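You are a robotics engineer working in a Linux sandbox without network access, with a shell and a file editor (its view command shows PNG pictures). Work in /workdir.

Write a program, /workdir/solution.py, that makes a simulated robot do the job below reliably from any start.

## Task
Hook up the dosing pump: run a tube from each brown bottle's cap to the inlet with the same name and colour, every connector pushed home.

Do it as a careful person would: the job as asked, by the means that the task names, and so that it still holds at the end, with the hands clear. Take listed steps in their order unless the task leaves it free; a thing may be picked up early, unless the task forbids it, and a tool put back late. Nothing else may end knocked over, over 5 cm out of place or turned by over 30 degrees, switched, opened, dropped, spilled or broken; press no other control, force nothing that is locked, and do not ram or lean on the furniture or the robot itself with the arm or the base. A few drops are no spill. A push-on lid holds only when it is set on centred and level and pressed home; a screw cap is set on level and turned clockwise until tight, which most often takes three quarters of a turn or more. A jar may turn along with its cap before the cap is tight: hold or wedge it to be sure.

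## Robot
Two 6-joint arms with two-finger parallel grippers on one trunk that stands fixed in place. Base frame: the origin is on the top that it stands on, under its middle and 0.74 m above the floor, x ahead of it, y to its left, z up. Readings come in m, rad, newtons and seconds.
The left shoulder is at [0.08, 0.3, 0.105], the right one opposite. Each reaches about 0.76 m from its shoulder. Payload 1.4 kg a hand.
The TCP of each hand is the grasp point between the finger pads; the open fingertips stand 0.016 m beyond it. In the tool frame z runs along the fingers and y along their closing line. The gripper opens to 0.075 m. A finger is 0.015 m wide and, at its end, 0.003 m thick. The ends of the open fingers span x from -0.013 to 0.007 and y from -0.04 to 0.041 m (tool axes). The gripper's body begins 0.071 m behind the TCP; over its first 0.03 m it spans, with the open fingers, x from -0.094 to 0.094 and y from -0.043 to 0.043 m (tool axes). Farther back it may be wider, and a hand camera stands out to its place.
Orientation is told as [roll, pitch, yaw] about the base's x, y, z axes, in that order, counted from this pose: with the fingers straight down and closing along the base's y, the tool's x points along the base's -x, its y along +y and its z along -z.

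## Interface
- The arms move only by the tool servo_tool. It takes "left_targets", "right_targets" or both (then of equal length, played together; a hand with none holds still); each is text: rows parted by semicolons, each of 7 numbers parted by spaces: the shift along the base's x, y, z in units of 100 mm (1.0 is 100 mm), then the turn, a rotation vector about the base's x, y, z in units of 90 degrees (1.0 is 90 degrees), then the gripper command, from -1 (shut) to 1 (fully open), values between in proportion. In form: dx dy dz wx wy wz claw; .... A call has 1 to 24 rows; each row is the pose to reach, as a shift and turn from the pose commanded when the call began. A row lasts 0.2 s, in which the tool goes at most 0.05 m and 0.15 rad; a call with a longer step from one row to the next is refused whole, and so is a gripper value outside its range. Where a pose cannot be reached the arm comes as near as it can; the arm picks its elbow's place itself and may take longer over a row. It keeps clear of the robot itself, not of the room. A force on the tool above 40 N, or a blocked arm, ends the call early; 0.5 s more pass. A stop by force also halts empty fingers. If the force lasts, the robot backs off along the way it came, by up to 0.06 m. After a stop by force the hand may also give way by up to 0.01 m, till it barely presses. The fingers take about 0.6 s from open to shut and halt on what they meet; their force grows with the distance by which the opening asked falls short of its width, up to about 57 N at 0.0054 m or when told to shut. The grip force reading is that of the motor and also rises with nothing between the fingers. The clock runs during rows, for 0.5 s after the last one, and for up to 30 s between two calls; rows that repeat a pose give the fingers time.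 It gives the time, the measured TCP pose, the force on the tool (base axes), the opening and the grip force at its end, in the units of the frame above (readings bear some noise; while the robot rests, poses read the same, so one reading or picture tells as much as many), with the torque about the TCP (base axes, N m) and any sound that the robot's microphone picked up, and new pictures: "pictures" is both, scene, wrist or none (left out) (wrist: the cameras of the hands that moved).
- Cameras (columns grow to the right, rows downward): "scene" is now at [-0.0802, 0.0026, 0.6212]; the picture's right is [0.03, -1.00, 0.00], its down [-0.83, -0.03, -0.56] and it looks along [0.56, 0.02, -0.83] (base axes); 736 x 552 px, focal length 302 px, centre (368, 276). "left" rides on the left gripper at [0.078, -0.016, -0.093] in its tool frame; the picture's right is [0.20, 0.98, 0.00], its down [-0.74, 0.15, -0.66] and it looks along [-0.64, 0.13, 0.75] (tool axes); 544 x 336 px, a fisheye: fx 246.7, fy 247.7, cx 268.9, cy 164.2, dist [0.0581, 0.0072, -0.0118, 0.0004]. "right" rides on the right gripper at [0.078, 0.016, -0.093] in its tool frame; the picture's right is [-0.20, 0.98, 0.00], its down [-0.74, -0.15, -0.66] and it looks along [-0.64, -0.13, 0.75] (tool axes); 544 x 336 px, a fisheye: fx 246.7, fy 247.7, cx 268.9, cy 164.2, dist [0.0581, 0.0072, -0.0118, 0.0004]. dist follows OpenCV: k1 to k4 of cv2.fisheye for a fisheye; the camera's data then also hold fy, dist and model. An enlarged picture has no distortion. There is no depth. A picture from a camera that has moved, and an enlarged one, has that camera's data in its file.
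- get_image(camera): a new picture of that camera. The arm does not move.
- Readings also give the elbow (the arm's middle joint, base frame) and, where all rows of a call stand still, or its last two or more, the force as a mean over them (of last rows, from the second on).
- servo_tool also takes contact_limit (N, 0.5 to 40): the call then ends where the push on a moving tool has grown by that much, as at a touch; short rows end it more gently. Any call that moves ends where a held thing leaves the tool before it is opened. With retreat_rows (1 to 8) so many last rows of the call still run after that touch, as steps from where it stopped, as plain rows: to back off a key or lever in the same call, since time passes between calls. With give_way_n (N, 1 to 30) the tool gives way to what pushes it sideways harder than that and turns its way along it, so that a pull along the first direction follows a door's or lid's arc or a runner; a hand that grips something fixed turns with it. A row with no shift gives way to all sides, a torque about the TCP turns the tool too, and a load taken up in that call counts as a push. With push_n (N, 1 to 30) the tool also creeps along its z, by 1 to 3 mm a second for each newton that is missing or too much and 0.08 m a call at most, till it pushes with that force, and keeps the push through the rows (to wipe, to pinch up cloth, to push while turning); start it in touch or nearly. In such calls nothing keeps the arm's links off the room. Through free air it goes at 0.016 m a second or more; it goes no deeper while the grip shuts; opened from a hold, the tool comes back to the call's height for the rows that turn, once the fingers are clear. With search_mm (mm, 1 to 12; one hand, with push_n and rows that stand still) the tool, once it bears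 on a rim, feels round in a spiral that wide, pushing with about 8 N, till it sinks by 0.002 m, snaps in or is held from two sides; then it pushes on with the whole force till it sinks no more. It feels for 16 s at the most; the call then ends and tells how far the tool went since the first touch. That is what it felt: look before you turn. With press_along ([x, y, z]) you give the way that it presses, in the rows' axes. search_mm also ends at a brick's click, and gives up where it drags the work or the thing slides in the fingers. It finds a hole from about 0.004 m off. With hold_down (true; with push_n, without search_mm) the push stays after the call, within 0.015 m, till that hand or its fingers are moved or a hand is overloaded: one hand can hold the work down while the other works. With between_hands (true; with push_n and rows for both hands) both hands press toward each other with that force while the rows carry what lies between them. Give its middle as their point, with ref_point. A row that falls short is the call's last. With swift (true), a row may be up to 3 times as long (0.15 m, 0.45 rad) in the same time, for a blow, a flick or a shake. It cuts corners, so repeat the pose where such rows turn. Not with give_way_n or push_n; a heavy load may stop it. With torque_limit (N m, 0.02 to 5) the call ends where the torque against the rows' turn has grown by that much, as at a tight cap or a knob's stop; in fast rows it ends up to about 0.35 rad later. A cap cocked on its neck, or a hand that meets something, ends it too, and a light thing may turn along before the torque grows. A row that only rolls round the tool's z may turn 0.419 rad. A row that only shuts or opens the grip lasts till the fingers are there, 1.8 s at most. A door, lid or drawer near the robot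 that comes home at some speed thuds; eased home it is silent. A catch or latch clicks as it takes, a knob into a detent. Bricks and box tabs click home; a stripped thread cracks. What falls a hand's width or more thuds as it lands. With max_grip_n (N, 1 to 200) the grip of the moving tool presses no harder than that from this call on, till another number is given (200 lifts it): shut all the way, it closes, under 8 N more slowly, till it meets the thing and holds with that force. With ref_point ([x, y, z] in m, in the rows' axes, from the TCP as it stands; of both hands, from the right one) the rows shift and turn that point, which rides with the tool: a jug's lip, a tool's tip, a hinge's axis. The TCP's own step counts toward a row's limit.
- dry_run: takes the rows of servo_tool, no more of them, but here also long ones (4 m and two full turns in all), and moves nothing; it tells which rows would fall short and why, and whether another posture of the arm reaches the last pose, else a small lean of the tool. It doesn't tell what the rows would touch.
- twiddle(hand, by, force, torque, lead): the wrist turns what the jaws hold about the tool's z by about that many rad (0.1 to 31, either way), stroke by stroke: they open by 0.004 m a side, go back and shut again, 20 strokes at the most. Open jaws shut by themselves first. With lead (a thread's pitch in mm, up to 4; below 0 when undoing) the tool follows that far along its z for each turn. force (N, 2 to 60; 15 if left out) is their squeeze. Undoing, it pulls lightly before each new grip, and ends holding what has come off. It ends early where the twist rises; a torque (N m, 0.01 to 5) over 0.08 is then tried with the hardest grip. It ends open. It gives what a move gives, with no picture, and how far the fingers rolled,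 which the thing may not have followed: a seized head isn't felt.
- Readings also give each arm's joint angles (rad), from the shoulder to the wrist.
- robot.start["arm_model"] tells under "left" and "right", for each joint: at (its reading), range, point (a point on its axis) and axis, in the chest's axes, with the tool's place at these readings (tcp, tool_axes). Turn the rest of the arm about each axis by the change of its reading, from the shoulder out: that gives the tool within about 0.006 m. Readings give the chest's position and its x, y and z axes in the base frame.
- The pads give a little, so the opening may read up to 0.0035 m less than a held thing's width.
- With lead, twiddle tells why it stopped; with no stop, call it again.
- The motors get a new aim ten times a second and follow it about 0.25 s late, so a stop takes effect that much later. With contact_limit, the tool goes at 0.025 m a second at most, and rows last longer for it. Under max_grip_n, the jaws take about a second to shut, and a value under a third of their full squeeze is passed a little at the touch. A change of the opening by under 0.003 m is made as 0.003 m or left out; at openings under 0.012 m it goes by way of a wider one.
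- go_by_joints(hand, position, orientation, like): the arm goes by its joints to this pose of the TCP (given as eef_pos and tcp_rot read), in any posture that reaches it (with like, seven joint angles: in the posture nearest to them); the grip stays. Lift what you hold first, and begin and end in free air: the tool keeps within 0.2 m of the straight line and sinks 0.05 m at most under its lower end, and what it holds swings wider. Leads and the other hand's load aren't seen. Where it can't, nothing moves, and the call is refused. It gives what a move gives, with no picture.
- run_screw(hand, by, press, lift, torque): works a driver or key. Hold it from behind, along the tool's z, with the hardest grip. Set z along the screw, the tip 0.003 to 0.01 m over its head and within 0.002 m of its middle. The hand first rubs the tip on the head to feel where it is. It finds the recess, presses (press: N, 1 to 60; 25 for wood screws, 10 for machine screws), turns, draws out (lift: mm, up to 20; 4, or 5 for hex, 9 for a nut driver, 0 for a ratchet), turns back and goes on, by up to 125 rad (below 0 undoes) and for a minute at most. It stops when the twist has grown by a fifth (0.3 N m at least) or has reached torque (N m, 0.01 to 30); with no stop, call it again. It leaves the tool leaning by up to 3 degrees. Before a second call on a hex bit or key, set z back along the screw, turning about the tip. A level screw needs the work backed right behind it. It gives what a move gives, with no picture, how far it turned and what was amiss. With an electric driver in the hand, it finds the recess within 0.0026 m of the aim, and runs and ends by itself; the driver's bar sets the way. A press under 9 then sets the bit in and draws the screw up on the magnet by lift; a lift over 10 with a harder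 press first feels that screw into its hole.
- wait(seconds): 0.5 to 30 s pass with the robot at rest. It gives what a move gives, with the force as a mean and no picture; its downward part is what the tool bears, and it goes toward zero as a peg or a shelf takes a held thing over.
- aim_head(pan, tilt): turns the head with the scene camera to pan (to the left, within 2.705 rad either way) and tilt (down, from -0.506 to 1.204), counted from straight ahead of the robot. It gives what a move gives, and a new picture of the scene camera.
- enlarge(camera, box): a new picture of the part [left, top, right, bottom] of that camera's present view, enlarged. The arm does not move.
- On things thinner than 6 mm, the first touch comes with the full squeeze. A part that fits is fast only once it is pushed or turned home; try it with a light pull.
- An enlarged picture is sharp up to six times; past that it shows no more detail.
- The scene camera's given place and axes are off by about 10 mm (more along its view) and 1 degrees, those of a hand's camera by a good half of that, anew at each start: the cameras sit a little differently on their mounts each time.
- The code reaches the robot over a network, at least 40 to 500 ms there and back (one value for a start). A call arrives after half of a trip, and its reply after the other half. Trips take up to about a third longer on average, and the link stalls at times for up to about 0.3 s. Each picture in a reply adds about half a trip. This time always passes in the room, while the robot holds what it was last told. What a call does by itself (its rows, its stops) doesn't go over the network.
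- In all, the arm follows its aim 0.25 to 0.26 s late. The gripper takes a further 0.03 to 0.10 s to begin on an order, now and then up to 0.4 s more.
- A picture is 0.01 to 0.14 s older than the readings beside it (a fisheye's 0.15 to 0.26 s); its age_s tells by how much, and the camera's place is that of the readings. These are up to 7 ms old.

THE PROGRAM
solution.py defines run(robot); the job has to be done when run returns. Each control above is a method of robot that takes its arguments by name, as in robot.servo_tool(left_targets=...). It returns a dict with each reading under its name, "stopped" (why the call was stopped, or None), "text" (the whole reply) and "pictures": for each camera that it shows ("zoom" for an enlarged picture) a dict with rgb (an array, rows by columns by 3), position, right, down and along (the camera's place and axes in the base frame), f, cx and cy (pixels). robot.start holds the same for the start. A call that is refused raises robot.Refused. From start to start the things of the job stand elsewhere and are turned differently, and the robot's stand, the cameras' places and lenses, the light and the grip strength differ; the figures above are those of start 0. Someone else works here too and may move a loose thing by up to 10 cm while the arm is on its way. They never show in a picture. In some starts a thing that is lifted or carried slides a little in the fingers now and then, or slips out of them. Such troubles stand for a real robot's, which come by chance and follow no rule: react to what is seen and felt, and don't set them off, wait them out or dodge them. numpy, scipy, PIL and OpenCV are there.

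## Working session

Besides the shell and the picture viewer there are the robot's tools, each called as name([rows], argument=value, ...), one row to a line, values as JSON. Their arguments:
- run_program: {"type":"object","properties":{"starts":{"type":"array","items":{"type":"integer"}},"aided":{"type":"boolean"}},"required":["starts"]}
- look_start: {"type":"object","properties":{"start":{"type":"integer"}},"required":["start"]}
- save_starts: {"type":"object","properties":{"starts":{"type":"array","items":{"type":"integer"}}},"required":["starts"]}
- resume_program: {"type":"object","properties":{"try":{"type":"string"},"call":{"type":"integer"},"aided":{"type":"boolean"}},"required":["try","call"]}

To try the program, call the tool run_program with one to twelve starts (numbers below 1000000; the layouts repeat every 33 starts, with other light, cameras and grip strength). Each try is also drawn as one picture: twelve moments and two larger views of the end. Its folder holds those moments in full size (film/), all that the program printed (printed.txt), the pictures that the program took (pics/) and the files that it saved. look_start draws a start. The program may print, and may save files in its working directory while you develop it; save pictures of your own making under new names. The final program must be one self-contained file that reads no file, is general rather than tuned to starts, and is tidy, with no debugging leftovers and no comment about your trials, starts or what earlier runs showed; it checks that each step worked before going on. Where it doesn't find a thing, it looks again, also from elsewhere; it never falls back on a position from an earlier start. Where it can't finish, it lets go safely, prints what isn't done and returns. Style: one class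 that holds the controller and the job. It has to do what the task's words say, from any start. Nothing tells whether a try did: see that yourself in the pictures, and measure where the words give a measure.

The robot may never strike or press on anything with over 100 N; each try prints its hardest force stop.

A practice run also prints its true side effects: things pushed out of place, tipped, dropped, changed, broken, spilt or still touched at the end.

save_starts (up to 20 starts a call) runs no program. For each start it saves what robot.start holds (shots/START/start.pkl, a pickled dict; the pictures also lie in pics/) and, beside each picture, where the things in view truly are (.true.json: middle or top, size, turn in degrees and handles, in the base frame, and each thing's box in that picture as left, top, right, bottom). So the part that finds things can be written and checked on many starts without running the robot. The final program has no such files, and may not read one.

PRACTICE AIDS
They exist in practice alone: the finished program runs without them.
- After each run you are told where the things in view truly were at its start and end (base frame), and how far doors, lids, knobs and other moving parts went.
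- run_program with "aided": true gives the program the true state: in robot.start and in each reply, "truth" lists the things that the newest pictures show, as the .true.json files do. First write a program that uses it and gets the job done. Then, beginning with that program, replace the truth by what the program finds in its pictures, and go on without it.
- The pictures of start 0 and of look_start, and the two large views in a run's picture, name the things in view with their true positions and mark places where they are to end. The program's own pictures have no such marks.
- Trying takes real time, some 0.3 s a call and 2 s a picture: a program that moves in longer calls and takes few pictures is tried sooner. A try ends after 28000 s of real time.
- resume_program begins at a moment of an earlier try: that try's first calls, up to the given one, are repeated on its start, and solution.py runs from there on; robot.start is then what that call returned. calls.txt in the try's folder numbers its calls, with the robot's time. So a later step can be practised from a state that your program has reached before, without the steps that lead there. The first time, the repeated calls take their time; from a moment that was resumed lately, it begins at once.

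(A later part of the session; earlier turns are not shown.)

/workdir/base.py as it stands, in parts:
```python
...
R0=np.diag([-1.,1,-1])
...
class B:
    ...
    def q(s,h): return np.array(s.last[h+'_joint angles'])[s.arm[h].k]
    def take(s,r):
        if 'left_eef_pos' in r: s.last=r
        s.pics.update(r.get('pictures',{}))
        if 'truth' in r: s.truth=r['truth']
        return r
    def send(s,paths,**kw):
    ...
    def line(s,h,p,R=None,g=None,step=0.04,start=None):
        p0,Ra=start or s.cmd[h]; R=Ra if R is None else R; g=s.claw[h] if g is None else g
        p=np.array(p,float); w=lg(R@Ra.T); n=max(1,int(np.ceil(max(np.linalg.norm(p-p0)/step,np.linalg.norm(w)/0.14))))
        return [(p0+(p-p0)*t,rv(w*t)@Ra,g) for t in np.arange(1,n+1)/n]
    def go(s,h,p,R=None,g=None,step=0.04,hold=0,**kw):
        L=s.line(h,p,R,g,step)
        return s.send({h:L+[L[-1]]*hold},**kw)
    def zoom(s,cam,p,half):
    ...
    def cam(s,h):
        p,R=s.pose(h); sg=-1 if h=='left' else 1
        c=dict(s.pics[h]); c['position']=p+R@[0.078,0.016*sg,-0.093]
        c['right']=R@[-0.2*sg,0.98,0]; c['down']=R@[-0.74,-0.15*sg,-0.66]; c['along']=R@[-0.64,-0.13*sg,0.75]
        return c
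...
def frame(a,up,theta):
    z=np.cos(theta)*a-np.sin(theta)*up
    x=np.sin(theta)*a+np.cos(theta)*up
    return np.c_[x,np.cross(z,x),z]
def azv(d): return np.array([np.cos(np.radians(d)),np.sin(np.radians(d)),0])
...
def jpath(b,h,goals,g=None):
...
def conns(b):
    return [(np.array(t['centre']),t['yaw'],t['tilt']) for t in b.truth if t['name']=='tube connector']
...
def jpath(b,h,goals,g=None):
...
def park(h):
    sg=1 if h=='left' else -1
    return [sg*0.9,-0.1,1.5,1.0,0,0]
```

```bash
mkdir -p /workdir/src && cd /workdir && cat > src/0_head.py <<'E'
"""Hooks up the dosing pump: one tube from each bottle's cap to the inlet of the same colour."""
import cv2
import numpy as np
from scipy import ndimage
from scipy.optimize import least_squares, linear_sum_assignment
from scipy.spatial import ConvexHull
from scipy.spatial.transform import Rotation

HANDS = ("left", "right")
SIDE = {"left": 1, "right": -1}
OTHER = {"left": "right", "right": "left"}
UP = np.array([0.0, 0.0, 1.0])
FINGERS_DOWN = np.diag([-1.0, 1.0, -1.0])

# The arm: base yaw, shoulder, elbow, wrist pitch, wrist swing, roll.
SHOULDER = (0.02, 0.105)
UPPER_ARM, FOREARM, FOREARM_BEND, WRIST = 0.2641, 0.2522, 0.2402, 0.074
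TCP_OFFSET = np.array([0.044, 0.0, 0.1663])
JOINT_LOW = np.array([-2.583, -1.536, 0.035, -1.536, -1.536, -2.059])
JOINT_HIGH = np.array([2.583, 2.059, 3.054, 1.536, 1.536, 2.059])
JOINT_STIFFNESS = np.array([78.0, 78.0, 75.0, 9.0, 9.0, 5.0])
FINGER_APEX = np.array([-0.005, 0.0, 0.016])
FINGER_CORNER = np.array([0.007, 0.0, 0.016])

# A connector as (place along its axis, radius): spigot, barrel with taper, sleeve.
CONNECTOR = (((0.018, 0.0013), (0.0172, 0.0019), (0.010, 0.0019)),
             ((0.010, 0.006), (-0.008, 0.006), (-0.011, 0.00275)),
             ((-0.011, 0.00275), (-0.018, 0.00275)))
SPIGOT_TIP, BARREL_FACE, BARREL_RADIUS = 0.018, 0.010, 0.006
TUBE_SPAN = 0.494
HOLE_RADIUS = 0.0024
SOCKET_HEIGHT = {"cap": 0.104, "inlet": 0.078}


class PumpHookup:
    """The controller of both arms and the job that they do."""

E
cat > src/1_math.py <<'E'
    # ---------------------------------------------------------------- geometry

    @staticmethod
    def unit(v):
        return np.asarray(v, float) / np.linalg.norm(v)

    @staticmethod
    def turn(vector):
        return Rotation.from_rotvec(vector).as_matrix()

    @staticmethod
    def turn_of(R):
        return Rotation.from_matrix(R).as_rotvec()

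    @staticmethod
    def heading(angle):
        return np.array([np.cos(angle), np.sin(angle), 0.0])

    @staticmethod
    def grip_axes(axis, camera_side, angle):
        """Tool axes that hold a spigot along `axis`, at `angle` from the fingers."""
        z = np.cos(angle) * axis - np.sin(angle) * camera_side
        x = np.sin(angle) * axis + np.cos(angle) * camera_side
        return np.c_[x, np.cross(z, x), z]

    @staticmethod
    def arm_base(hand):
        return np.array([0.06, 0.3 * SIDE[hand], 0.0])

    def joints_for(self, hand, p, R):
        """Closed-form inverse kinematics; NaN where the pose is out of reach."""
        w = p - R @ TCP_OFFSET - self.arm_base(hand)
        yaw = np.arctan2(w[1], w[0])
        out, left = self.heading(yaw), self.heading(yaw + np.pi / 2)
        x, z = R[:, 0], R[:, 2]
        pitch = np.arctan2(-z[2], z @ out)
        under = -np.sin(pitch) * out - np.cos(pitch) * UP
        roll = np.arctan2(x @ np.cross(z, under), x @ under)
        a = w @ out - WRIST * np.cos(pitch) - SHOULDER[0]
        b = w[2] + WRIST * np.sin(pitch) - SHOULDER[1]
        d = np.hypot(a, b)
        if not abs(UPPER_ARM - FOREARM) < d < UPPER_ARM + FOREARM:
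            return np.full(6, np.nan)
        shoulder = np.arctan2(a, b) - np.arccos((UPPER_ARM**2 + d * d - FOREARM**2) / (2 * UPPER_ARM * d))
        elbow = np.pi + FOREARM_BEND - np.arccos((UPPER_ARM**2 + FOREARM**2 - d * d) / (2 * UPPER_ARM * FOREARM))
        wrist = (pitch - shoulder - elbow + 1.5 * np.pi) % (2 * np.pi) - np.pi
        return np.array([yaw, shoulder, elbow, wrist, np.arcsin(np.clip(z @ left, -1, 1)), roll])

    def chain(self, hand, q):
        """The TCP's pose and each joint's place and axis."""
        out, left = self.heading(q[0]), self.heading(q[0] + np.pi / 2)
        pitches = np.cumsum([q[1] - np.pi / 2, q[2] - FOREARM_BEND, q[3] + FOREARM_BEND, np.pi / 2])
        upper, fore, link, under = (np.cos(a) * out - np.sin(a) * UP for a in pitches)
        base = self.arm_base(hand)
        shoulder = base + SHOULDER[0] * out + SHOULDER[1] * UP
        elbow = shoulder + UPPER_ARM * upper
        pitch_joint = elbow + FOREARM * fore
        wrist = pitch_joint + WRIST * link
        z = np.cos(q[4]) * link + np.sin(q[4]) * left
        x = np.cos(q[5]) * under + np.sin(q[5]) * np.cross(z, under)
        R = np.c_[x, np.cross(z, x), z]
        places = np.array([base, shoulder, elbow, pitch_joint, wrist, wrist])
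        return wrist + R @ TCP_OFFSET, R, places, np.array([UP, left, left, left, -under, z])

    def jacobian(self, hand, q, point):
        """Motion of a point that is given in the tool frame, per joint."""
        p, R, places, axes = self.chain(hand, q)
        return np.vstack([np.cross(axes, p + R @ point - places).T, axes.T])

    def yielding(self, hand, q, point, force):
        """How far the soft joints must be led for that point to press with this force."""
        return self.jacobian(hand, q, point)[:3].T @ force / JOINT_STIFFNESS

    @staticmethod
    def joint_room(q):
        return -1.0 if np.isnan(q).any() else min((q - JOINT_LOW).min(), (JOINT_HIGH - q).min())

E
cat > src/3_see.py <<'E'
    # ---------------------------------------------------------------- pictures

    @staticmethod
    def camera_of(picture, shift=0.0):
        return {"rgb": np.asarray(picture["rgb"], np.float32), "place": np.array(picture["position"]) + shift,
                "axes": np.array([picture["right"], picture["down"], picture["along"]]),
                "f": picture["f"], "centre": np.array([picture["cx"], picture["cy"]]) - 0.5}

    @staticmethod
    def project(cam, points):
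        d = (points - cam["place"]) @ cam["axes"].T
        return cam["centre"] + cam["f"] * d[..., :2] / d[..., 2:]

    @staticmethod
    def rays(cam, pixels):
        d = (pixels - cam["centre"]) / cam["f"]
        return d @ cam["axes"][:2] + cam["axes"][2]

    def on_level(self, cam, pixels, height):
        ray = self.rays(cam, pixels)
        return cam["place"] + ray * (height - cam["place"][2]) / ray[..., 2:]

    @staticmethod
    def sample(image, pixels):
        where = [pixels[..., 1], pixels[..., 0]]
        if image.ndim == 2:
            return ndimage.map_coordinates(image, where, order=1, mode="nearest")
        return np.stack([ndimage.map_coordinates(image[..., k], where, order=1, mode="nearest")
                         for k in range(image.shape[2])], -1)

    @staticmethod
    def chroma(rgb):
        """Hue and saturation as one complex number."""
        r, g, b = np.moveaxis(rgb, -1, 0)
        return (r - (g + b) / 2 + 0.866j * (g - b)) / (rgb.max(-1) + 10)

    @staticmethod
    def circle(count):
        angle = np.arange(count) * 2 * np.pi / count
        return np.c_[np.cos(angle), np.sin(angle), 0 * angle]

    def sharpen(self, image, points, normals, reach):
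        """Moves points along their normals to where the image falls most steeply."""
        steps = np.linspace(-reach, reach, 13)
        profile = self.sample(image, points[:, None] + steps[:, None] * normals[:, None])
        fall = np.maximum(-np.diff(profile, axis=1), 0) ** 2 + 1e-9
        return points + normals * ((fall @ (steps[1:] + steps[:-1]) / 2) / fall.sum(1))[:, None]

    # ---------------------------------------------------------------- seeing connectors

    def blue_blobs(self, cam, least):
        """The outlines of the connector-blue patches, with the picture's blueness."""
        rgb = cv2.GaussianBlur(cam["rgb"], (0, 0), 0.8)
        rgb = rgb / self.cast(rgb)
        blue = rgb[..., 2] - rgb[..., :2].max(-1)
        mask = ((blue > 0.3 * (rgb[..., 2] + 20)) & (rgb[..., 0] < rgb[..., 1] + 0.25 * blue + 4)).astype(np.uint8)
        mask = cv2.morphologyEx(mask, cv2.MORPH_CLOSE, np.ones((3, 3), np.uint8))
        blobs = []
        for contour in cv2.findContours(mask, cv2.RETR_EXTERNAL, cv2.CHAIN_APPROX_NONE)[0]:
            if cv2.contourArea(contour) < least:
                continue
            points = contour[:, 0].astype(float)
            along = np.roll(points, -3, 0) - np.roll(points, 3, 0)
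            normals = np.c_[-along[:, 1], along[:, 0]] / (np.linalg.norm(along, axis=1)[:, None] + 1e-9)
            inside = ((points > 1) & (points < np.array(mask.shape[::-1]) - 2)).all(1)
            every = max(1, len(points) // 250)
            edge = self.sharpen(blue, points[inside][::every], normals[inside][::every], 3.0)
            blobs.append({"edge": edge, "normals": normals[inside][::every], "moments": cv2.moments(contour),
                          "cut": not inside.all()})
        return blobs

    def cast(self, rgb):
        """The colour cast, from the bright and nearly grey parts."""
        pixels = rgb[::4, ::4].reshape(-1, 3)
        grey = pixels[(np.abs(self.chroma(pixels)) < 0.25) & (pixels.min(1) > 90) & (pixels.max(1) < 252)]
        if len(grey) < 100:
            return np.ones(3, np.float32)
        colour = np.median(grey, 0)
        return colour / colour.mean()

    def outline_gap(self, cam, middle, axis, pixels):
        """How far (m) each pixel lies outside the silhouette of a connector in this pose."""
        u = self.unit(np.cross(axis, middle - cam["place"]))
        ring = self.circle(24)[:, :2] @ np.array([u, np.cross(axis, u)])
        gaps = []
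        for part in CONNECTOR:
            points = np.concatenate([middle + s * axis + r * ring for s, r in part])
            sides = ConvexHull(self.project(cam, points)).equations
            gaps.append((pixels @ sides[:, :2].T + sides[:, 2]).max(1))
        return np.min(gaps, 0) * np.linalg.norm(middle - cam["place"]) / cam["f"]

    def fit_connector(self, cam, edge, middle, axis, prior, grains):
        """Fits a connector to edge pixels, from coarse to fine; returns its pose and the gaps."""
        for grain in grains:
            u = self.unit(np.cross(axis, middle - cam["place"]))
            across = np.array([u, np.cross(axis, u)])

            def pose(x):
                return middle + x[:3] * 1e-3, self.unit(axis + x[3:] @ across * 0.05)

            def misfit(x):
                gap = self.outline_gap(cam, *pose(x), edge) / grain
                return np.r_[np.sign(gap) * np.sqrt(np.log1p(gap**2) * 60 / len(edge)), prior(*pose(x))]

            middle, axis = pose(least_squares(misfit, np.zeros(5), diff_step=None, max_nfev=15).x)
        return middle, axis, self.outline_gap(cam, middle, axis, edge)

    def lying_connectors(self, cam, level, slack):
        """All connectors that lie about level at a height that is known within `slack`."""
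        found = []
        size = cam["f"] / np.linalg.norm(self.on_level(cam, cam["centre"], level) - cam["place"])
        for blob in self.blue_blobs(cam, 70e-6 * size**2):
            if blob["cut"]:
                continue
            m = blob["moments"]
            pixel = np.array([m["m10"], m["m01"]]) / m["m00"]
            if self.rays(cam, pixel)[2] > -0.3:
                continue
            flat = self.on_level(cam, blob["edge"], level)
            middle = self.on_level(cam, pixel, level)
            axis = np.linalg.svd(flat - middle, full_matrices=False)[2][0]
            if not 0.02 < np.ptp(flat @ axis) < 0.056:
                continue
            grain = max(0.00025, 0.5 / size)
            fits = [self.fit_connector(cam, blob["edge"], middle, sign * axis,
                                       lambda c, a: [(c[2] - level) / slack, a[2] / 0.04], (3 * grain, grain))
                    for sign in (1, -1)]
            middle, axis, gap = min(fits, key=lambda fit: np.log1p((fit[2] / grain) ** 2).mean())
            found.append({"middle": middle, "axis": axis, "fit": (np.abs(gap) < 2 * grain).mean()})
        return found

    # ---------------------------------------------------------------- seeing sockets

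    def sockets_in(self, cam, level):
        """Dark holes in the middle of a coloured cap, or of a white disc on a coloured label."""
        rgb = cam["rgb"] / self.cast(cam["rgb"])
        bright = rgb.max(-1)
        size = cam["f"] / np.linalg.norm(self.on_level(cam, cam["centre"], level) - cam["place"])
        core = cv2.GaussianBlur(bright, (0, 0), 0.0009 * size)
        dip = core / (cv2.GaussianBlur(bright, (0, 0), 0.005 * size) + 1)
        lowest = ndimage.minimum_filter(dip, int(0.008 * size) + 1)
        ring = self.circle(32)
        found = []
        for v, u in zip(*np.nonzero((dip == lowest) & (dip < 0.75))):
            pixel = np.array([u, v], float)
            if self.rays(cam, pixel)[2] > -0.3:
                continue
            place = self.on_level(cam, pixel, level)
            near, far = (self.sample(rgb, self.project(cam, place + r * ring)) for r in (0.0065, 0.0148))
            colours = self.chroma(far)
            colour = np.median(colours.real) + 1j * np.median(colours.imag)
            even = (np.abs(colours - colour) < 0.35 * abs(colour)).mean()
            contrast = core[v, u] / (np.percentile(near.max(1), 20) + 1)
            if abs(colour) > 0.3 and even > 0.6 and contrast < 0.7:
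                kind = "inlet" if np.median(np.abs(self.chroma(near))) < 0.5 * abs(colour) else "cap"
                found.append({"kind": kind, "pixel": pixel, "hue": np.angle(colour), "score": even - contrast})
        return found

    def fit_hole(self, cam, pixel, level):
        """The middle and the axis of the hole at this pixel, from its dark ellipse."""
        middle, normal = self.on_level(cam, pixel, level), UP
        grey = cv2.GaussianBlur(cam["rgb"].mean(-1), (0, 0), 0.7)
        spokes = self.circle(64)
        outward = self.project(cam, middle + HOLE_RADIUS * spokes) - pixel
        steps = np.linspace(0.3, 1.7, 57)
        profile = self.sample(grey, pixel + steps[:, None] * outward[:, None])
        dark = np.median(profile[:, :6])
        lit = profile > (dark + np.median(profile.max(1))) / 2
        edge = (pixel + steps[lit.argmax(1)][:, None] * outward)[lit.any(1)]
        if len(edge) < 30:
            return None
        edge = self.sharpen(-grey, edge, (outward / np.linalg.norm(outward, axis=1)[:, None])[lit.any(1)], 3.0)
        rays = self.rays(cam, edge)

        def gaps(x):
            c, n = middle + x[:3] * 1e-3, self.unit(normal + np.r_[x[3:], 0] * 0.1)
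            hits = cam["place"] + rays * ((c - cam["place"]) @ n / (rays @ n))[:, None]
            return (np.linalg.norm(hits - c, axis=1) - HOLE_RADIUS) / 4e-5

        x = least_squares(lambda x: np.r_[gaps(x), x[3:]], np.zeros(5), loss="soft_l1").x
        x = least_squares(lambda x: np.r_[gaps(x), x[3:]], x, loss="cauchy").x
        if (np.abs(gaps(x)) < 2.5).sum() < 36:
            return None
        return middle + x[:3] * 1e-3, self.unit(normal + np.r_[x[3:], 0] * 0.1)

E
cat > e16.py <<'E'
import pickle
TH=np.radians(62)
LOG=[]
def rec(b,tag,h,pic):
    p,R=b.pose(h) if h!='scene' else (None,None)
    d={k:v for k,v in pic.items() if k!='rgb'}; d['png']=cv2.imencode('.png',pic['rgb'])[1]
    LOG.append(dict(tag=tag,h=h,p=p,R=R,pic=d,truth=b.truth,width=b.last.get(h+'_width')))
def run(robot):
    b=B(robot)
    b.send({h:jpath(b,h,[park(h)]) for h in K})
    b.take(robot.aim_head(pan=0,tilt=1.0)); c=b.pics['scene']; rec(b,'scene','scene',c); C=conns(b)
    for y in (0.24,-0.2):
        half=int(0.27*c['f']/0.62); rec(b,'sz','scene',b.zoom('scene',[0.28,y,0.03],half))
    T={}
    for h,sg in (('left',1),('right',-1)):
        c,yaw,_=max([c for c in C if c[0][1]*sg>0 and c[0][0]<0.43],key=lambda c:c[0][0]); T[h]=(c,azv(yaw-90))
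    G={}
    for h,(c,a) in T.items():
        R=frame(a,UP,TH); G[h]=(c*[1,1,0]-a*0.010-R@APEX,R)
    b.send({h:jpath(b,h,[(G[h][0]+UP*0.07,G[h][1])],1.0)*1 for h in T},pictures='wrist')
    for h in T: rec(b,'open',h,b.zoom(h,b.pose(h)[0]+b.pose(h)[1]@[0.005,0,0.016],100))
    b.send({h:b.line(h,G[h][0]+UP*0.025,G[h][1],-0.25)*4 for h in T},pictures='wrist')
    for h in T: rec(b,'pre',h,b.zoom(h,b.pose(h)[0]+b.pose(h)[1]@[0.0,0,0.016],65))
    for h in T:
        r=b.go(h,G[h][0]-UP*0.006,G[h][1],step=0.01,contact_limit=4,pictures='wrist')
        rec(b,'down',h,b.zoom(h,b.pose(h)[0]+b.pose(h)[1]@[0.0,0,0.012],45))
        b.go(h,b.cmd[h][0],g=-1,hold=4)
        rec(b,'shut',h,b.zoom(h,b.pose(h)[0]+b.pose(h)[1]@[0.0,0,0.012],45))
    b.send({h:b.line(h,b.cmd[h][0]+UP*0.08+T[h][1]*-0.02,frame(T[h][1],UP,1.5),step=0.02) for h in T})
    X=0.225 if min(c[0][0] for c in C)>0.285 and max(c[0][0] for c in C)>0.41 else 0.175
    b.send({'left':jpath(b,'left',[([0.36,0.25,0.08],R0)]),'right':jpath(b,'right',[([0.37,-0.05,0.08],R0)])},pictures='wrist')
    for h in T: rec(b,'held',h,b.zoom(h,b.pose(h)[0]+b.pose(h)[1]@[0.0,0,0.012],45))
    pickle.dump(LOG,open('log.pkl','wb'))
    b.send({'left':jpath(b,'left',[([0.36,0.25,0.16],R0),([X+0.05,0.255,0.16],R0)]),'right':jpath(b,'right',[([0.37,-0.05,0.16],R0),([X+0.05,-0.06,0.15],R0)])},pictures='wrist')
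    for h in T: rec(b,'sock',h,b.zoom(h,b.pose(h)[0]+b.pose(h)[1]@[0.02,0,0.05],110))
    pickle.dump(LOG,open('log.pkl','wb'))
E
cat base.py e16.py > solution.py
```

```text
(no output)
```

run_program(starts=[1,5,7,12,22,26], aided=true)

```text
start 1: the program crashed; ended at 4 s after 4 calls; force stops 0; side effects: none; picture: runs/034_start1/film.png
truly, at the start (base frame, m): feed tube middle [0.395, 0.08, 0.003]; tube connector middle [0.391, -0.167, 0.006], turned -1.0 degrees; tube connector middle [0.401, 0.327, 0.006], turned 179.0 degrees; feed tube middle [0.34, 0.017, 0.004]; tube connector middle [0.344, -0.229, 0.006], turned -1.0 degrees; tube connector middle [0.305, 0.26, 0.006], turned -165.0 degrees; feed tube middle [0.337, 0.082, 0.003]; tube connector middle [0.305, -0.163, 0.006], turned -7.0 degrees; tube connector middle [0.373, 0.325, 0.006], turned 169.0 degrees; feed tube middle [0.272, -0.016, 0.003]; tube connector middle [0.293, -0.262, 0.006], turned 5.0 degrees; tube connector middle [0.25, 0.23, 0.006], turned -175.0 degrees; catch bottle middle [0.3, -0.383, 0.046], turned 90.0 degrees; catch bottle middle [0.3, -0.467, 0.046], turned 90.0 degrees; marine feed bottle middle [0.175, 0.295, 0.055], turned 90.0 degrees; violet feed bottle middle [0.175, 0.215, 0.055], turned 90.0 degrees
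truly, at the end (base frame, m): feed tube middle [0.395, 0.08, 0.003]; tube connector middle [0.391, -0.167, 0.006], turned -1.0 degrees; tube connector middle [0.401, 0.327, 0.006], turned 179.0 degrees; feed tube middle [0.34, 0.017, 0.004]; tube connector middle [0.344, -0.229, 0.006], turned -1.0 degrees; tube connector middle [0.305, 0.26, 0.006], turned -165.0 degrees; feed tube middle [0.337, 0.082, 0.003]; tube connector middle [0.305, -0.163, 0.006], turned -7.0 degrees; tube connector middle [0.373, 0.325, 0.006], turned 169.0 degrees; feed tube middle [0.272, -0.016, 0.003]; tube connector middle [0.293, -0.262, 0.006], turned 5.0 degrees; tube connector middle [0.25, 0.23, 0.006], turned -175.0 degrees; scent card middle [0.275, 0.525, 0.033], turned 90.0 degrees; yellow divider middle [0.305, 0.525, 0.03], turned 90.0 degrees; yellow divider middle [0.335, 0.525, 0.03], turned 90.0 degrees; black divider middle [0.365, 0.525, 0.03], turned 90.0 degrees
Traceback (most recent call last):
  File "solution.py", line 297, in run
    b.send({h:jpath(b,h,[(G[h][0]+UP*0.07,G[h][1])],1.0)*1 for h in T},pictures='wrist')
              ~~~~~^^^^^^^^^^^^^^^^^^^^^^^^^^^^^^^^^^^^^
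  File "solution.py", line 166, in jpath
    q=K[h].ik(np.array(G[0]),G[1]) if len(G)==2 else np.array(G,float); assert K[h].margin(q)>0,(h,G,q)
                                                                               ^^^^^^^^^^^^^^^^
AssertionError: ('right', (array([ 0.3912, -0.1539,  0.0865]), array([[-0.0154, -0.9998, -0.0082],
       [-0.8828,  0.0175, -0.4694],
       [ 0.4695,  0.    , -0.8829]])), array([ 0.6681,  0.7324,  1.152 ,  1.582 , -0.3719, -0.8236]))

start 5: the program crashed; ended at 27 s after 22 calls; force stops 0; side effects: feed tube a is still touched; feed tube b is still touched; picture: runs/034_start5/film.png
truly, at the start (base frame, m): feed tube middle [0.448, 0.019, 0.003]; tube connector middle [0.436, -0.228, 0.006], turned -3.0 degrees; tube connector middle [0.46, 0.266, 0.006], turned 177.0 degrees; feed tube middle [0.392, 0.038, 0.003]; tube connector middle [0.393, -0.209, 0.006], turned 0.0 degrees; tube connector middle [0.393, 0.285, 0.006], turned -180.0 degrees; feed tube middle [0.372, 0.09, 0.003]; tube connector middle [0.353, -0.156, 0.006], turned -4.0 degrees; tube connector middle [0.389, 0.337, 0.006], turned 174.0 degrees; feed tube middle [0.317, 0.097, 0.003]; tube connector middle [0.31, -0.15, 0.006], turned -2.0 degrees; tube connector middle [0.324, 0.344, 0.006], turned 178.0 degrees; catch bottle middle [0.35, -0.383, 0.046], turned 90.0 degrees; marine feed bottle middle [0.225, 0.295, 0.055], turned 90.0 degrees; catch bottle middle [0.35, -0.467, 0.046], turned 90.0 degrees; violet feed bottle middle [0.225, 0.215, 0.055], turned 90.0 degrees
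truly, at the end (base frame, m): feed tube middle [0.448, 0.019, 0.003]; tube connector middle [0.436, -0.228, 0.006], turned -3.0 degrees; tube connector middle [0.46, 0.266, 0.006], turned 177.0 degrees; feed tube middle [0.465, 0.101, 0.07]; tube connector middle [0.372, -0.056, 0.072], turned -78.0 degrees; tube connector middle [0.36, 0.253, 0.066], turned -82.0 degrees; feed tube middle [0.373, 0.092, 0.003]; tube connector middle [0.354, -0.154, 0.006], turned -3.0 degrees; tube connector middle [0.389, 0.339, 0.006], turned 179.0 degrees; feed tube middle [0.317, 0.097, 0.003]; tube connector middle [0.31, -0.15, 0.006], turned -2.0 degrees; tube connector middle [0.324, 0.344, 0.006], turned 178.0 degrees; violet feed bottle middle [0.225, 0.215, 0.055], turned 90.0 degrees; marine feed bottle middle [0.225, 0.295, 0.055], turned 90.0 degrees; amber feed bottle middle [0.225, -0.115, 0.055], turned 90.0 degrees; dosing pump middle [0.235, 0.047, 0.039], turned 88.0 degrees
STOPPED stopped in row 4 (left hand): the force on the tool changed by as much as was asked; the c
Traceback (most recent call last):
  File "solution.py", line 311, in run
    b.send({'left':jpath(b,'left',[([0.36,0.25,0.16],R0),([X+0.05,0.255,0.16],R0)]),'right':jpath(b,'right',[([0.37,-0.05,0.16],R0),([X+0.05,-0.06,0.15],R0)])},pictures='wrist')
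                                                                                            ~~~~~^^^^^^^^^^^^^^^^^^^^^^^^^^^^^^^^^^^^^^^^^^^^^^^^^^^^^^^^^^^^^
  File "solution.py", line 166, in jpath
    q=K[h].ik(np.array(G[0]),G[1]) if len(G)==2 else np.array(G,float); assert K[h].margin(q)>0,(h,G,q)
                                                                               ^^^^^^^^^^^^^^^^
AssertionError: ('right', ([0.37, -0.05, 0.16], array([[-1.,  0.,  0.],
       [ 0.,  1.,  0.],
       [ 0.,  0., -1.]])), array([0.6149, 0.7753, 0.5986, 1.7677, 0.    , 0.6149]))

start 7: the program crashed; ended at 4 s after 4 calls; force stops 0; side effects: none; picture: runs/034_start7/film.png
truly, at the start (base frame, m): feed tube middle [0.396, 0.099, 0.003]; tube connector middle [0.376, -0.147, 0.006], turned -5.0 degrees; tube connector middle [0.417, 0.345, 0.006], turned 175.0 degrees; feed tube middle [0.278, -0.046, 0.004]; tube connector middle [0.234, -0.287, 0.006], turned -2.0 degrees; tube connector middle [0.334, 0.193, 0.006], turned 168.0 degrees; feed tube middle [0.348, -0.001, 0.003]; tube connector middle [0.33, -0.248, 0.006], turned -4.0 degrees; tube connector middle [0.365, 0.245, 0.006], turned 176.0 degrees; feed tube middle [0.299, 0.078, 0.003]; tube connector middle [0.286, -0.168, 0.006], turned -4.0 degrees; tube connector middle [0.322, 0.322, 0.006], turned 169.0 degrees; catch bottle middle [0.3, -0.383, 0.046], turned 90.0 degrees; catch bottle middle [0.3, -0.467, 0.046], turned 90.0 degrees; marine feed bottle middle [0.175, 0.295, 0.055], turned 90.0 degrees; black divider middle [0.395, 0.525, 0.03], turned 90.0 degrees
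truly, at the end (base frame, m): feed tube middle [0.396, 0.099, 0.003]; tube connector middle [0.376, -0.147, 0.006], turned -5.0 degrees; tube connector middle [0.417, 0.345, 0.006], turned 175.0 degrees; feed tube middle [0.278, -0.046, 0.004]; tube connector middle [0.234, -0.287, 0.006], turned -2.0 degrees; tube connector middle [0.334, 0.193, 0.006], turned 168.0 degrees; feed tube middle [0.348, -0.001, 0.003]; tube connector middle [0.33, -0.248, 0.006], turned -4.0 degrees; tube connector middle [0.365, 0.245, 0.006], turned 176.0 degrees; feed tube middle [0.299, 0.078, 0.003]; tube connector middle [0.286, -0.168, 0.006], turned -4.0 degrees; tube connector middle [0.322, 0.322, 0.006], turned 169.0 degrees; scent card middle [0.275, 0.525, 0.033], turned 90.0 degrees; yellow divider middle [0.305, 0.525, 0.03], turned 90.0 degrees; yellow divider middle [0.335, 0.525, 0.03], turned 90.0 degrees; black divider middle [0.365, 0.525, 0.03], turned 90.0 degrees
Traceback (most recent call last):
  File "solution.py", line 297, in run
    b.send({h:jpath(b,h,[(G[h][0]+UP*0.07,G[h][1])],1.0)*1 for h in T},pictures='wrist')
              ~~~~~^^^^^^^^^^^^^^^^^^^^^^^^^^^^^^^^^^^^^
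  File "solution.py", line 166, in jpath
    q=K[h].ik(np.array(G[0]),G[1]) if len(G)==2 else np.array(G,float); assert K[h].margin(q)>0,(h,G,q)
                                                                               ^^^^^^^^^^^^^^^^
AssertionError: ('right', (array([ 0.3771, -0.134 ,  0.0865]), array([[-0.077 , -0.9962, -0.0409],
       [-0.8796,  0.0872, -0.4677],
       [ 0.4695,  0.    , -0.8829]])), array([ 0.7121,  0.7852,  1.065 ,  1.6556, -0.3335, -0.7095]))

start 12: the program crashed; ended at 26 s after 22 calls; force stops 0; side effects: feed tube a is still touched; feed tube b is still touched; picture: runs/034_start12/film.png
truly, at the start (base frame, m): feed tube middle [0.393, -0.063, 0.003]; tube connector middle [0.414, -0.309, 0.006], turned 5.0 degrees; tube connector middle [0.373, 0.183, 0.006], turned -175.0 degrees; feed tube middle [0.337, -0.008, 0.004]; tube connector middle [0.345, -0.255, 0.006], turned 0.0 degrees; tube connector middle [0.333, 0.238, 0.006], turned -177.0 degrees; feed tube middle [0.342, 0.087, 0.003]; tube connector middle [0.313, -0.158, 0.006], turned -5.0 degrees; tube connector middle [0.378, 0.331, 0.006], turned 174.0 degrees; feed tube middle [0.285, -0.024, 0.003]; tube connector middle [0.31, -0.27, 0.006], turned 6.0 degrees; tube connector middle [0.258, 0.222, 0.006], turned -174.0 degrees; catch bottle middle [0.3, -0.383, 0.046], turned 90.0 degrees; catch bottle middle [0.3, -0.467, 0.046], turned 90.0 degrees; marine feed bottle middle [0.175, 0.295, 0.055], turned 90.0 degrees; violet feed bottle middle [0.175, 0.215, 0.055], turned 90.0 degrees
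truly, at the end (base frame, m): feed tube middle [0.459, 0.072, 0.032]; tube connector middle [0.369, -0.053, 0.072], turned -78.0 degrees; tube connector middle [0.353, 0.248, 0.006], turned -134.0 degrees; feed tube middle [0.347, -0.015, 0.005]; tube connector middle [0.346, -0.259, 0.006], turned 3.0 degrees; tube connector middle [0.342, 0.226, 0.006], turned -164.0 degrees; feed tube middle [0.366, 0.071, 0.024]; tube connector middle [0.313, -0.162, 0.006], turned -6.0 degrees; tube connector middle [0.353, 0.249, 0.072], turned -80.0 degrees; feed tube middle [0.285, -0.024, 0.003]; tube connector middle [0.31, -0.27, 0.006], turned 6.0 degrees; tube connector middle [0.258, 0.222, 0.006], turned -174.0 degrees; violet feed bottle middle [0.175, 0.215, 0.055], turned 90.0 degrees; marine feed bottle middle [0.175, 0.295, 0.055], turned 90.0 degrees; amber feed bottle middle [0.175, -0.115, 0.055], turned 90.0 degrees; dosing pump middle [0.193, 0.044, 0.039], turned 90.0 degrees
STOPPED stopped in row 4 (left hand): the force on the tool changed by as much as was asked; the c
Traceback (most recent call last):
  File "solution.py", line 311, in run
    b.send({'left':jpath(b,'left',[([0.36,0.25,0.16],R0),([X+0.05,0.255,0.16],R0)]),'right':jpath(b,'right',[([0.37,-0.05,0.16],R0),([X+0.05,-0.06,0.15],R0)])},pictures='wrist')
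                                                                                            ~~~~~^^^^^^^^^^^^^^^^^^^^^^^^^^^^^^^^^^^^^^^^^^^^^^^^^^^^^^^^^^^^^
  File "solution.py", line 166, in jpath
    q=K[h].ik(np.array(G[0]),G[1]) if len(G)==2 else np.array(G,float); assert K[h].margin(q)>0,(h,G,q)
                                                                               ^^^^^^^^^^^^^^^^
AssertionError: ('right', ([0.37, -0.05, 0.16], array([[-1.,  0.,  0.],
       [ 0.,  1.,  0.],
       [ 0.,  0., -1.]])), array([0.6149, 0.7753, 0.5986, 1.7677, 0.    , 0.6149]))

start 22: the program crashed; ended at 27 s after 22 calls; force stops 0; side effects: feed tube a is still touched; feed tube b is still touched; picture: runs/034_start22/film.png
truly, at the start (base frame, m): feed tube middle [0.413, 0.008, 0.003]; tube connector middle [0.416, -0.239, 0.006], turned 1.0 degrees; tube connector middle [0.411, 0.255, 0.006], turned -179.0 degrees; feed tube middle [0.383, 0.092, 0.003]; tube connector middle [0.403, -0.154, 0.006], turned 5.0 degrees; tube connector middle [0.364, 0.338, 0.006], turned -175.0 degrees; feed tube middle [0.331, 0.031, 0.003]; tube connector middle [0.344, -0.216, 0.006], turned 3.0 degrees; tube connector middle [0.317, 0.278, 0.006], turned -177.0 degrees; feed tube middle [0.267, -0.021, 0.003]; tube connector middle [0.264, -0.268, 0.006], turned -1.0 degrees; tube connector middle [0.269, 0.226, 0.006], turned 179.0 degrees; catch bottle middle [0.3, -0.383, 0.046], turned 90.0 degrees; catch bottle middle [0.3, -0.467, 0.046], turned 90.0 degrees; marine feed bottle middle [0.175, 0.295, 0.055], turned 90.0 degrees; violet feed bottle middle [0.175, 0.215, 0.055], turned 90.0 degrees
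truly, at the end (base frame, m): feed tube middle [0.462, 0.102, 0.069]; tube connector middle [0.363, -0.049, 0.073], turned -82.0 degrees; tube connector middle [0.36, 0.248, 0.07], turned -77.0 degrees; feed tube middle [0.383, 0.092, 0.003]; tube connector middle [0.403, -0.154, 0.006], turned 5.0 degrees; tube connector middle [0.364, 0.338, 0.006], turned -175.0 degrees; feed tube middle [0.331, 0.031, 0.003]; tube connector middle [0.344, -0.216, 0.006], turned 3.0 degrees; tube connector middle [0.317, 0.278, 0.006], turned -177.0 degrees; feed tube middle [0.267, -0.021, 0.003]; tube connector middle [0.264, -0.268, 0.006], turned -1.0 degrees; tube connector middle [0.269, 0.226, 0.006], turned 179.0 degrees; violet feed bottle middle [0.175, 0.215, 0.055], turned 90.0 degrees; marine feed bottle middle [0.175, 0.295, 0.055], turned 90.0 degrees; amber feed bottle middle [0.175, -0.115, 0.055], turned 90.0 degrees; dosing pump middle [0.157, 0.052, 0.039], turned 86.0 degrees
STOPPED stopped in row 4 (left hand): the force on the tool changed by as much as was asked; the c
STOPPED stopped in row 4 (right hand): the force on the tool changed by as much as was asked; the 
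Traceback (most recent call last):
  File "solution.py", line 311, in run
    b.send({'left':jpath(b,'left',[([0.36,0.25,0.16],R0),([X+0.05,0.255,0.16],R0)]),'right':jpath(b,'right',[([0.37,-0.05,0.16],R0),([X+0.05,-0.06,0.15],R0)])},pictures='wrist')
                                                                                            ~~~~~^^^^^^^^^^^^^^^^^^^^^^^^^^^^^^^^^^^^^^^^^^^^^^^^^^^^^^^^^^^^^
  File "solution.py", line 166, in jpath
    q=K[h].ik(np.array(G[0]),G[1]) if len(G)==2 else np.array(G,float); assert K[h].margin(q)>0,(h,G,q)
                                                                               ^^^^^^^^^^^^^^^^
AssertionError: ('right', ([0.37, -0.05, 0.16], array([[-1.,  0.,  0.],
       [ 0.,  1.,  0.],
       [ 0.,  0., -1.]])), array([0.6149, 0.7753, 0.5986, 1.7677, 0.    , 0.6149]))

start 26: the program crashed; ended at 27 s after 22 calls; force stops 0; side effects: feed tube a is still touched; feed tube b is still touched; picture: runs/034_start26/film.png
truly, at the start (base frame, m): feed tube middle [0.367, -0.023, 0.003]; tube connector middle [0.326, -0.266, 0.006], turned -10.0 degrees; tube connector middle [0.41, 0.221, 0.006], turned 170.0 degrees; feed tube middle [0.249, -0.022, 0.003]; tube connector middle [0.266, -0.268, 0.006], turned 5.0 degrees; tube connector middle [0.232, 0.225, 0.006], turned -176.0 degrees; feed tube middle [0.331, 0.093, 0.003]; tube connector middle [0.3, -0.152, 0.006], turned -2.0 degrees; tube connector middle [0.368, 0.337, 0.006], turned 171.0 degrees; feed tube middle [0.268, 0.038, 0.003]; tube connector middle [0.302, -0.207, 0.006], turned 17.0 degrees; tube connector middle [0.258, 0.284, 0.006], turned -179.0 degrees; catch bottle middle [0.3, -0.383, 0.046], turned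 90.0 degrees; catch bottle middle [0.3, -0.467, 0.046], turned 90.0 degrees; marine feed bottle middle [0.175, 0.295, 0.055], turned 90.0 degrees; thumb nut middle [0.185, -0.385, 0.033], turned 90.0 degrees
truly, at the end (base frame, m): feed tube middle [0.465, 0.1, 0.071]; tube connector middle [0.375, -0.057, 0.07], turned -83.0 degrees; tube connector middle [0.358, 0.25, 0.069], turned -79.0 degrees; feed tube middle [0.249, -0.022, 0.003]; tube connector middle [0.266, -0.268, 0.006], turned 5.0 degrees; tube connector middle [0.232, 0.225, 0.006], turned -176.0 degrees; feed tube middle [0.331, 0.093, 0.003]; tube connector middle [0.3, -0.152, 0.006], turned -2.0 degrees; tube connector middle [0.368, 0.337, 0.006], turned 171.0 degrees; feed tube middle [0.268, 0.038, 0.003]; tube connector middle [0.302, -0.207, 0.006], turned 17.0 degrees; tube connector middle [0.258, 0.284, 0.006], turned -179.0 degrees; violet feed bottle middle [0.175, 0.215, 0.055], turned 90.0 degrees; marine feed bottle middle [0.175, 0.295, 0.055], turned 90.0 degrees; amber feed bottle middle [0.175, -0.115, 0.055], turned 90.0 degrees; dosing pump middle [0.195, 0.052, 0.039], turned 92.0 degrees
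STOPPED stopped in row 4 (left hand): the force on the tool changed by as much as was asked; the c
STOPPED stopped in row 4 (right hand): the force on the tool changed by as much as was asked; the 
Traceback (most recent call last):
  File "solution.py", line 311, in run
    b.send({'left':jpath(b,'left',[([0.36,0.25,0.16],R0),([X+0.05,0.255,0.16],R0)]),'right':jpath(b,'right',[([0.37,-0.05,0.16],R0),([X+0.05,-0.06,0.15],R0)])},pictures='wrist')
                                                                                            ~~~~~^^^^^^^^^^^^^^^^^^^^^^^^^^^^^^^^^^^^^^^^^^^^^^^^^^^^^^^^^^^^^
  File "solution.py", line 166, in jpath
    q=K[h].ik(np.array(G[0]),G[1]) if len(G)==2 else np.array(G,float); assert K[h].margin(q)>0,(h,G,q)
                                                                               ^^^^^^^^^^^^^^^^
AssertionError: ('right', ([0.37, -0.05, 0.16], array([[-1.,  0.,  0.],
       [ 0.,  1.,  0.],
       [ 0.,  0., -1.]])), array([0.6149, 0.7753, 0.5986, 1.7677, 0.    , 0.6149]))
```

```bash
cd /workdir && cat > off.py <<'E'
import pickle,glob,cv2,numpy as np,time
np.set_printoptions(precision=4,suppress=True,linewidth=170)
G={}
exec(''.join(open(f).read() for f in sorted(glob.glob('/workdir/src/[0-8]*.py'))),G); globals().update(G)
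J=PumpHookup.__new__(PumpHookup)
def load(f):
    L=pickle.load(open(f,'rb'))
    for e in L:
        e['pic']['rgb']=cv2.imdecode(e['pic']['png'],1); e['cam']=J.camera_of(e['pic'])
        e['C']=[(np.array(t['centre']),t['yaw'],t['tilt']) for t in (e['truth'] or []) if t['name']=='tube connector']
    return L
def draw(im,cam,c,a,col=(0,0,255)):
    u=J.unit(np.cross(a,c-cam['place'])); ring=J.circle(24)[:,:2]@np.array([u,np.cross(a,u)])
    for part in CONNECTOR:
        P=J.project(cam,np.concatenate([c+s*a+r*ring for s,r in part])); P=P[ConvexHull(P).vertices]
        cv2.polylines(im,[(P*16).round().astype(np.int32)],True,col,1,cv2.LINE_AA,4)
def bgr(cam): return cam['rgb'][...,::-1].astype(np.uint8).copy()
def sheet(ims,cols,h,out='v/a.png'):
    ims=[cv2.resize(i,None,fx=h/i.shape[0],fy=h/i.shape[0],interpolation=cv2.INTER_AREA)[:h] for i in ims]
    rows=[np.hstack(ims[i:i+cols]) for i in range(0,len(ims),cols)]; w=max(r.shape[1] for r in rows)
    cv2.imwrite(out,np.vstack([np.pad(r,((0,0),(0,w-r.shape[1]),(0,0))) for r in rows]))
E
cat > t1.py <<'E'
from off import *
ims=[]
for f in sorted(glob.glob('runs/034*/log.pkl')):
    L=load(f); C=L[0]['C']; print(f)
    for e in L:
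        if e['tag']!='sz': continue
        cam=e['cam']; im=bgr(cam); t=time.time()
        for s in J.sockets_in(cam,0.09):
            p=J.on_level(cam,s['pixel'],SOCKET_HEIGHT[s['kind']]); print('   ',s['kind'],(p*1e3).round(),round(np.degrees(s['hue'])),round(s['score'],2),end=';')
            cv2.circle(im,tuple(s['pixel'].astype(int).tolist()),12,(0,255,255),1)
        print()
        for c in J.lying_connectors(cam,0.006,0.0005):
            T=min(C,key=lambda t:np.linalg.norm(t[0]-c['middle'])); yaw=np.degrees(np.arctan2(c['axis'][1],c['axis'][0]))
            print('      ',(c['middle']*1e3).round(),((c['middle']-T[0])*1e3).round(1)[:2],round((yaw-T[1]+90+180)%360-180),round(c['fit'],2),end=';'); draw(im,cam,c['middle'],c['axis'])
        print(round(time.time()-t,1)); ims.append(im)
sheet(ims,3,480)
E
python3 t1.py
```

```text
runs/034_start12/log.pkl
    cap [496. 501. 104.] 24 0.3;    cap [340. 410. 104.] 33 0.1;    cap [313. 410. 104.] 32 0.24;    cap [287. 438. 104.] 40 0.14;    cap [286. 465. 104.] 39 0.19;    cap [286. 408. 104.] 32 0.26;    cap [261. 405. 104.] 32 0.28;    cap [185. 293. 104.] -135 0.82;    cap [185. 214. 104.] -93 0.8;    inlet [196.  69.  78.] 121 0.82;    inlet [197.  19.  78.] -91 0.83;    inlet [197. -31.  78.] 30 0.83;    inlet [196. 118.  78.] -136 0.83;    cap [134. 236. 104.] 32 0.23;    cap [133. 168. 104.] 33 0.21;    cap [127. 177. 104.] 32 0.07;
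       [270. 219.   6.] [11.9 -2.6] 2 0.95;       [346. 237.   6.] [12.7 -1.2] 2 0.94;       [386. 182.   6.] [12.7 -1. ] 1 0.99;       [389. 328.   6.] [11.3 -2.6] 1 0.95;0.5
    cap [491.  50. 104.] 24 0.33;    cap [ 187. -193.  104.] 121 0.8;    cap [ 186. -114.  104.] 27 0.85;    inlet [196.  69.  78.] 122 0.85;    inlet [197.  19.  78.] -92 0.85;    inlet [197. -30.  78.] 29 0.85;    inlet [ 181. -358.   78.] 35 0.53;    cap [ 161. -151.  104.] 30 0.49;    cap [ 145. -144.  104.] 31 0.29;    cap [ 135. -150.  104.] 32 0.3;
       [ 325. -269.    6.] [14.9  1.1] 0 0.94;       [ 328. -157.    6.] [14.6  0.5] -1 1.0;       [ 360. -254.    6.] [15.3  0.7] 0 0.94;       [ 430. -310.    6.] [16.2 -0.7] 0 0.95;0.5
runs/034_start22/log.pkl
    cap [473. 494. 104.] 24 0.32;    cap [295. 415. 104.] 32 0.18;    cap [269. 472. 104.] 39 0.15;    cap [269. 444. 104.] 39 0.25;    cap [268. 415. 104.] 32 0.2;    cap [242. 414. 104.] 32 0.17;    cap [164. 300. 104.] -135 0.81;    cap [163. 219. 104.] -93 0.77;    inlet [142. 131.  78.] -136 0.79;    inlet [138.  80.  78.] 123 0.77;    inlet [133.  30.  78.] -92 0.78;    cap [119. 238. 104.] 31 0.29;    inlet [129. -21.  78.] 28 0.8;    cap [111. 245. 104.] 32 0.23;
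       [255. 228.   6.] [-13.5   1.7] 0 0.95;       [304. 279.   6.] [-13.4   0.6] 0 0.93;       [351. 339.   6.] [-13.1   0.6] 0 0.94;       [398. 255.   6.] [-13.2   0. ] 0 0.94;0.5
    cap [ 160. -115.  104.] 26 0.84;    cap [ 161. -196.  104.] 122 0.77;    cap [ 135. -153.  104.] 29 0.49;    inlet [138.  80.  78.] 123 0.5;    cap [ 125. -143.  104.] 27 0.2;    inlet [133.  30.  78.] -93 0.79;    cap [ 120. -145.  104.] 30 0.23;    inlet [129. -20.  78.] 27 0.82;    cap [ 115. -147.  104.] 30 0.31;    cap [ 106. -156.  104.] 32 0.17;    cap [ 106. -188.  104.] 32 0.06;
       [ 247. -268.    6.] [-17.4  -0.3] -1 0.96;       [ 327. -216.    6.] [-17.3  -0. ] -1 0.94;       [ 387. -155.    6.] [-16.1  -1.2] 0 0.95;       [ 399. -239.    6.] [-17.   -0.3] -1 0.95;0.5
runs/034_start26/log.pkl
    cap [471. 501. 104.] 24 0.51;    cap [326. 413. 104.] 34 0.14;    cap [300. 413. 104.] 32 0.25;    cap [273. 471. 104.] 39 0.14;    cap [273. 414. 104.] 32 0.25;    cap [247. 409. 104.] 32 0.25;    cap [221. 419. 104.] 34 0.2;    inlet [187. -26.  78.] 29 0.83;    inlet [185.  24.  78.] -91 0.82;    cap [171. 214. 104.] -93 0.75;    cap [170. 295. 104.] -135 0.8;    inlet [183.  75.  78.] 122 0.81;    inlet [181. 125.  78.] -136 0.81;    cap [132. 231. 104.] 29 0.26;    cap [121. 237. 104.] 32 0.29;
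       [227. 217.   6.] [-5.3 -8.3] 165 0.54;       [253. 283.   6.] [-4.9 -0.7] 1 0.95;       [363. 337.   6.] [-5.  -0.3] 1 0.95;       [406. 219.   6.] [-4.2 -1.9] 1 0.94;0.4
    inlet [187. -26.  78.] 28 0.84;    cap [ 173. -120.  104.] 26 0.85;    cap [ 173. -201.  104.] 122 0.77;    inlet [185.  24.  78.] -92 0.83;    inlet [183.  74.  78.] 122 0.82;    cap [ 146. -157.  104.] 29 0.42;    cap [ 135. -148.  104.] 27 0.28;    cap [ 130. -150.  104.] 29 0.29;    cap [ 125. -153.  104.] 30 0.31;    cap [ 117. -160.  104.] 32 0.13;
       [ 264. -274.    6.] [-2.3 -5.7] 0 0.95;       [ 298. -156.    6.] [-2.1 -3.9] -1 1.0;       [ 300. -211.    6.] [-2.3 -4.3] 0 0.95;       [ 324. -271.    6.] [-1.6 -5.5] 0 0.99;0.5
runs/034_start5/log.pkl
    cap [488. 479. 104.] 26 0.35;    cap [357. 482. 104.] 37 0.35;    cap [316. 441. 104.] 39 0.23;    cap [316. 413. 104.] 40 0.22;    cap [316. 381. 104.] 33 0.21;    cap [291. 386. 104.] 33 0.16;    cap [223. 271. 104.] -136 0.8;    cap [222. 194. 104.] -92 0.77;    inlet [227. 104.  78.] -137 0.83;    inlet [225.  56.  78.] 121 0.83;    inlet [223.   8.  78.] -90 0.82;    inlet [221. -41.  78.] 30 0.82;    cap [169. 217. 104.] 33 0.33;    cap [166. 151. 104.] 32 0.28;    cap [159. 233. 104.] 33 0.01;    cap [159. 180. 104.] 32 0.06;    cap [160. 162. 104.] 33 0.13;
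       [319. 317.   6.] [ -4.9 -26.5] 0 0.9;       [382. 309.   6.] [-11.3  24.4] -6 0.9;       [386. 259.   6.] [ -7.2 -25.7] 0 0.83;       [451. 240.   6.] [ -9.3 -26.1] -1 0.9;0.5
    cap [ 220. -126.  104.] 28 0.83;    cap [ 220. -204.  104.] 122 0.8;    inlet [225.  56.  78.] 121 0.83;    inlet [223.   8.  78.] -91 0.83;    inlet [221. -41.  78.] 30 0.84;    cap [ 191. -162.  104.] 30 0.39;    cap [ 178. -153.  104.] 29 0.14;    cap [ 166. -158.  104.] 33 0.34;    cap [ 164. -131.  104.] 33 0.1;    cap [160. -98. 104.] 32 0.19;    cap [ 158. -122.  104.] 33 0.01;    cap [ 158. -168.  104.] 33 0.15;    cap [ 156. -175.  104.] 34 0.06;    cap [ 154. -333.  104.] 35 0.38;    cap [ 154. -383.  104.] 34 0.25;    cap [ 142. -333.  104.] 34 0.35;    cap [ 142. -344.  104.] 33 0.18;
       [ 302. -160.    6.] [ -7.5 -10.2] 0 0.77;       [ 345. -167.    6.] [ -8.  -10.9] -1 0.91;       [ 383. -219.    6.] [-10.   -9.9] -1 0.93;       [ 425. -237.    6.] [-11.4  -9.2] -1 0.92;0.5
```

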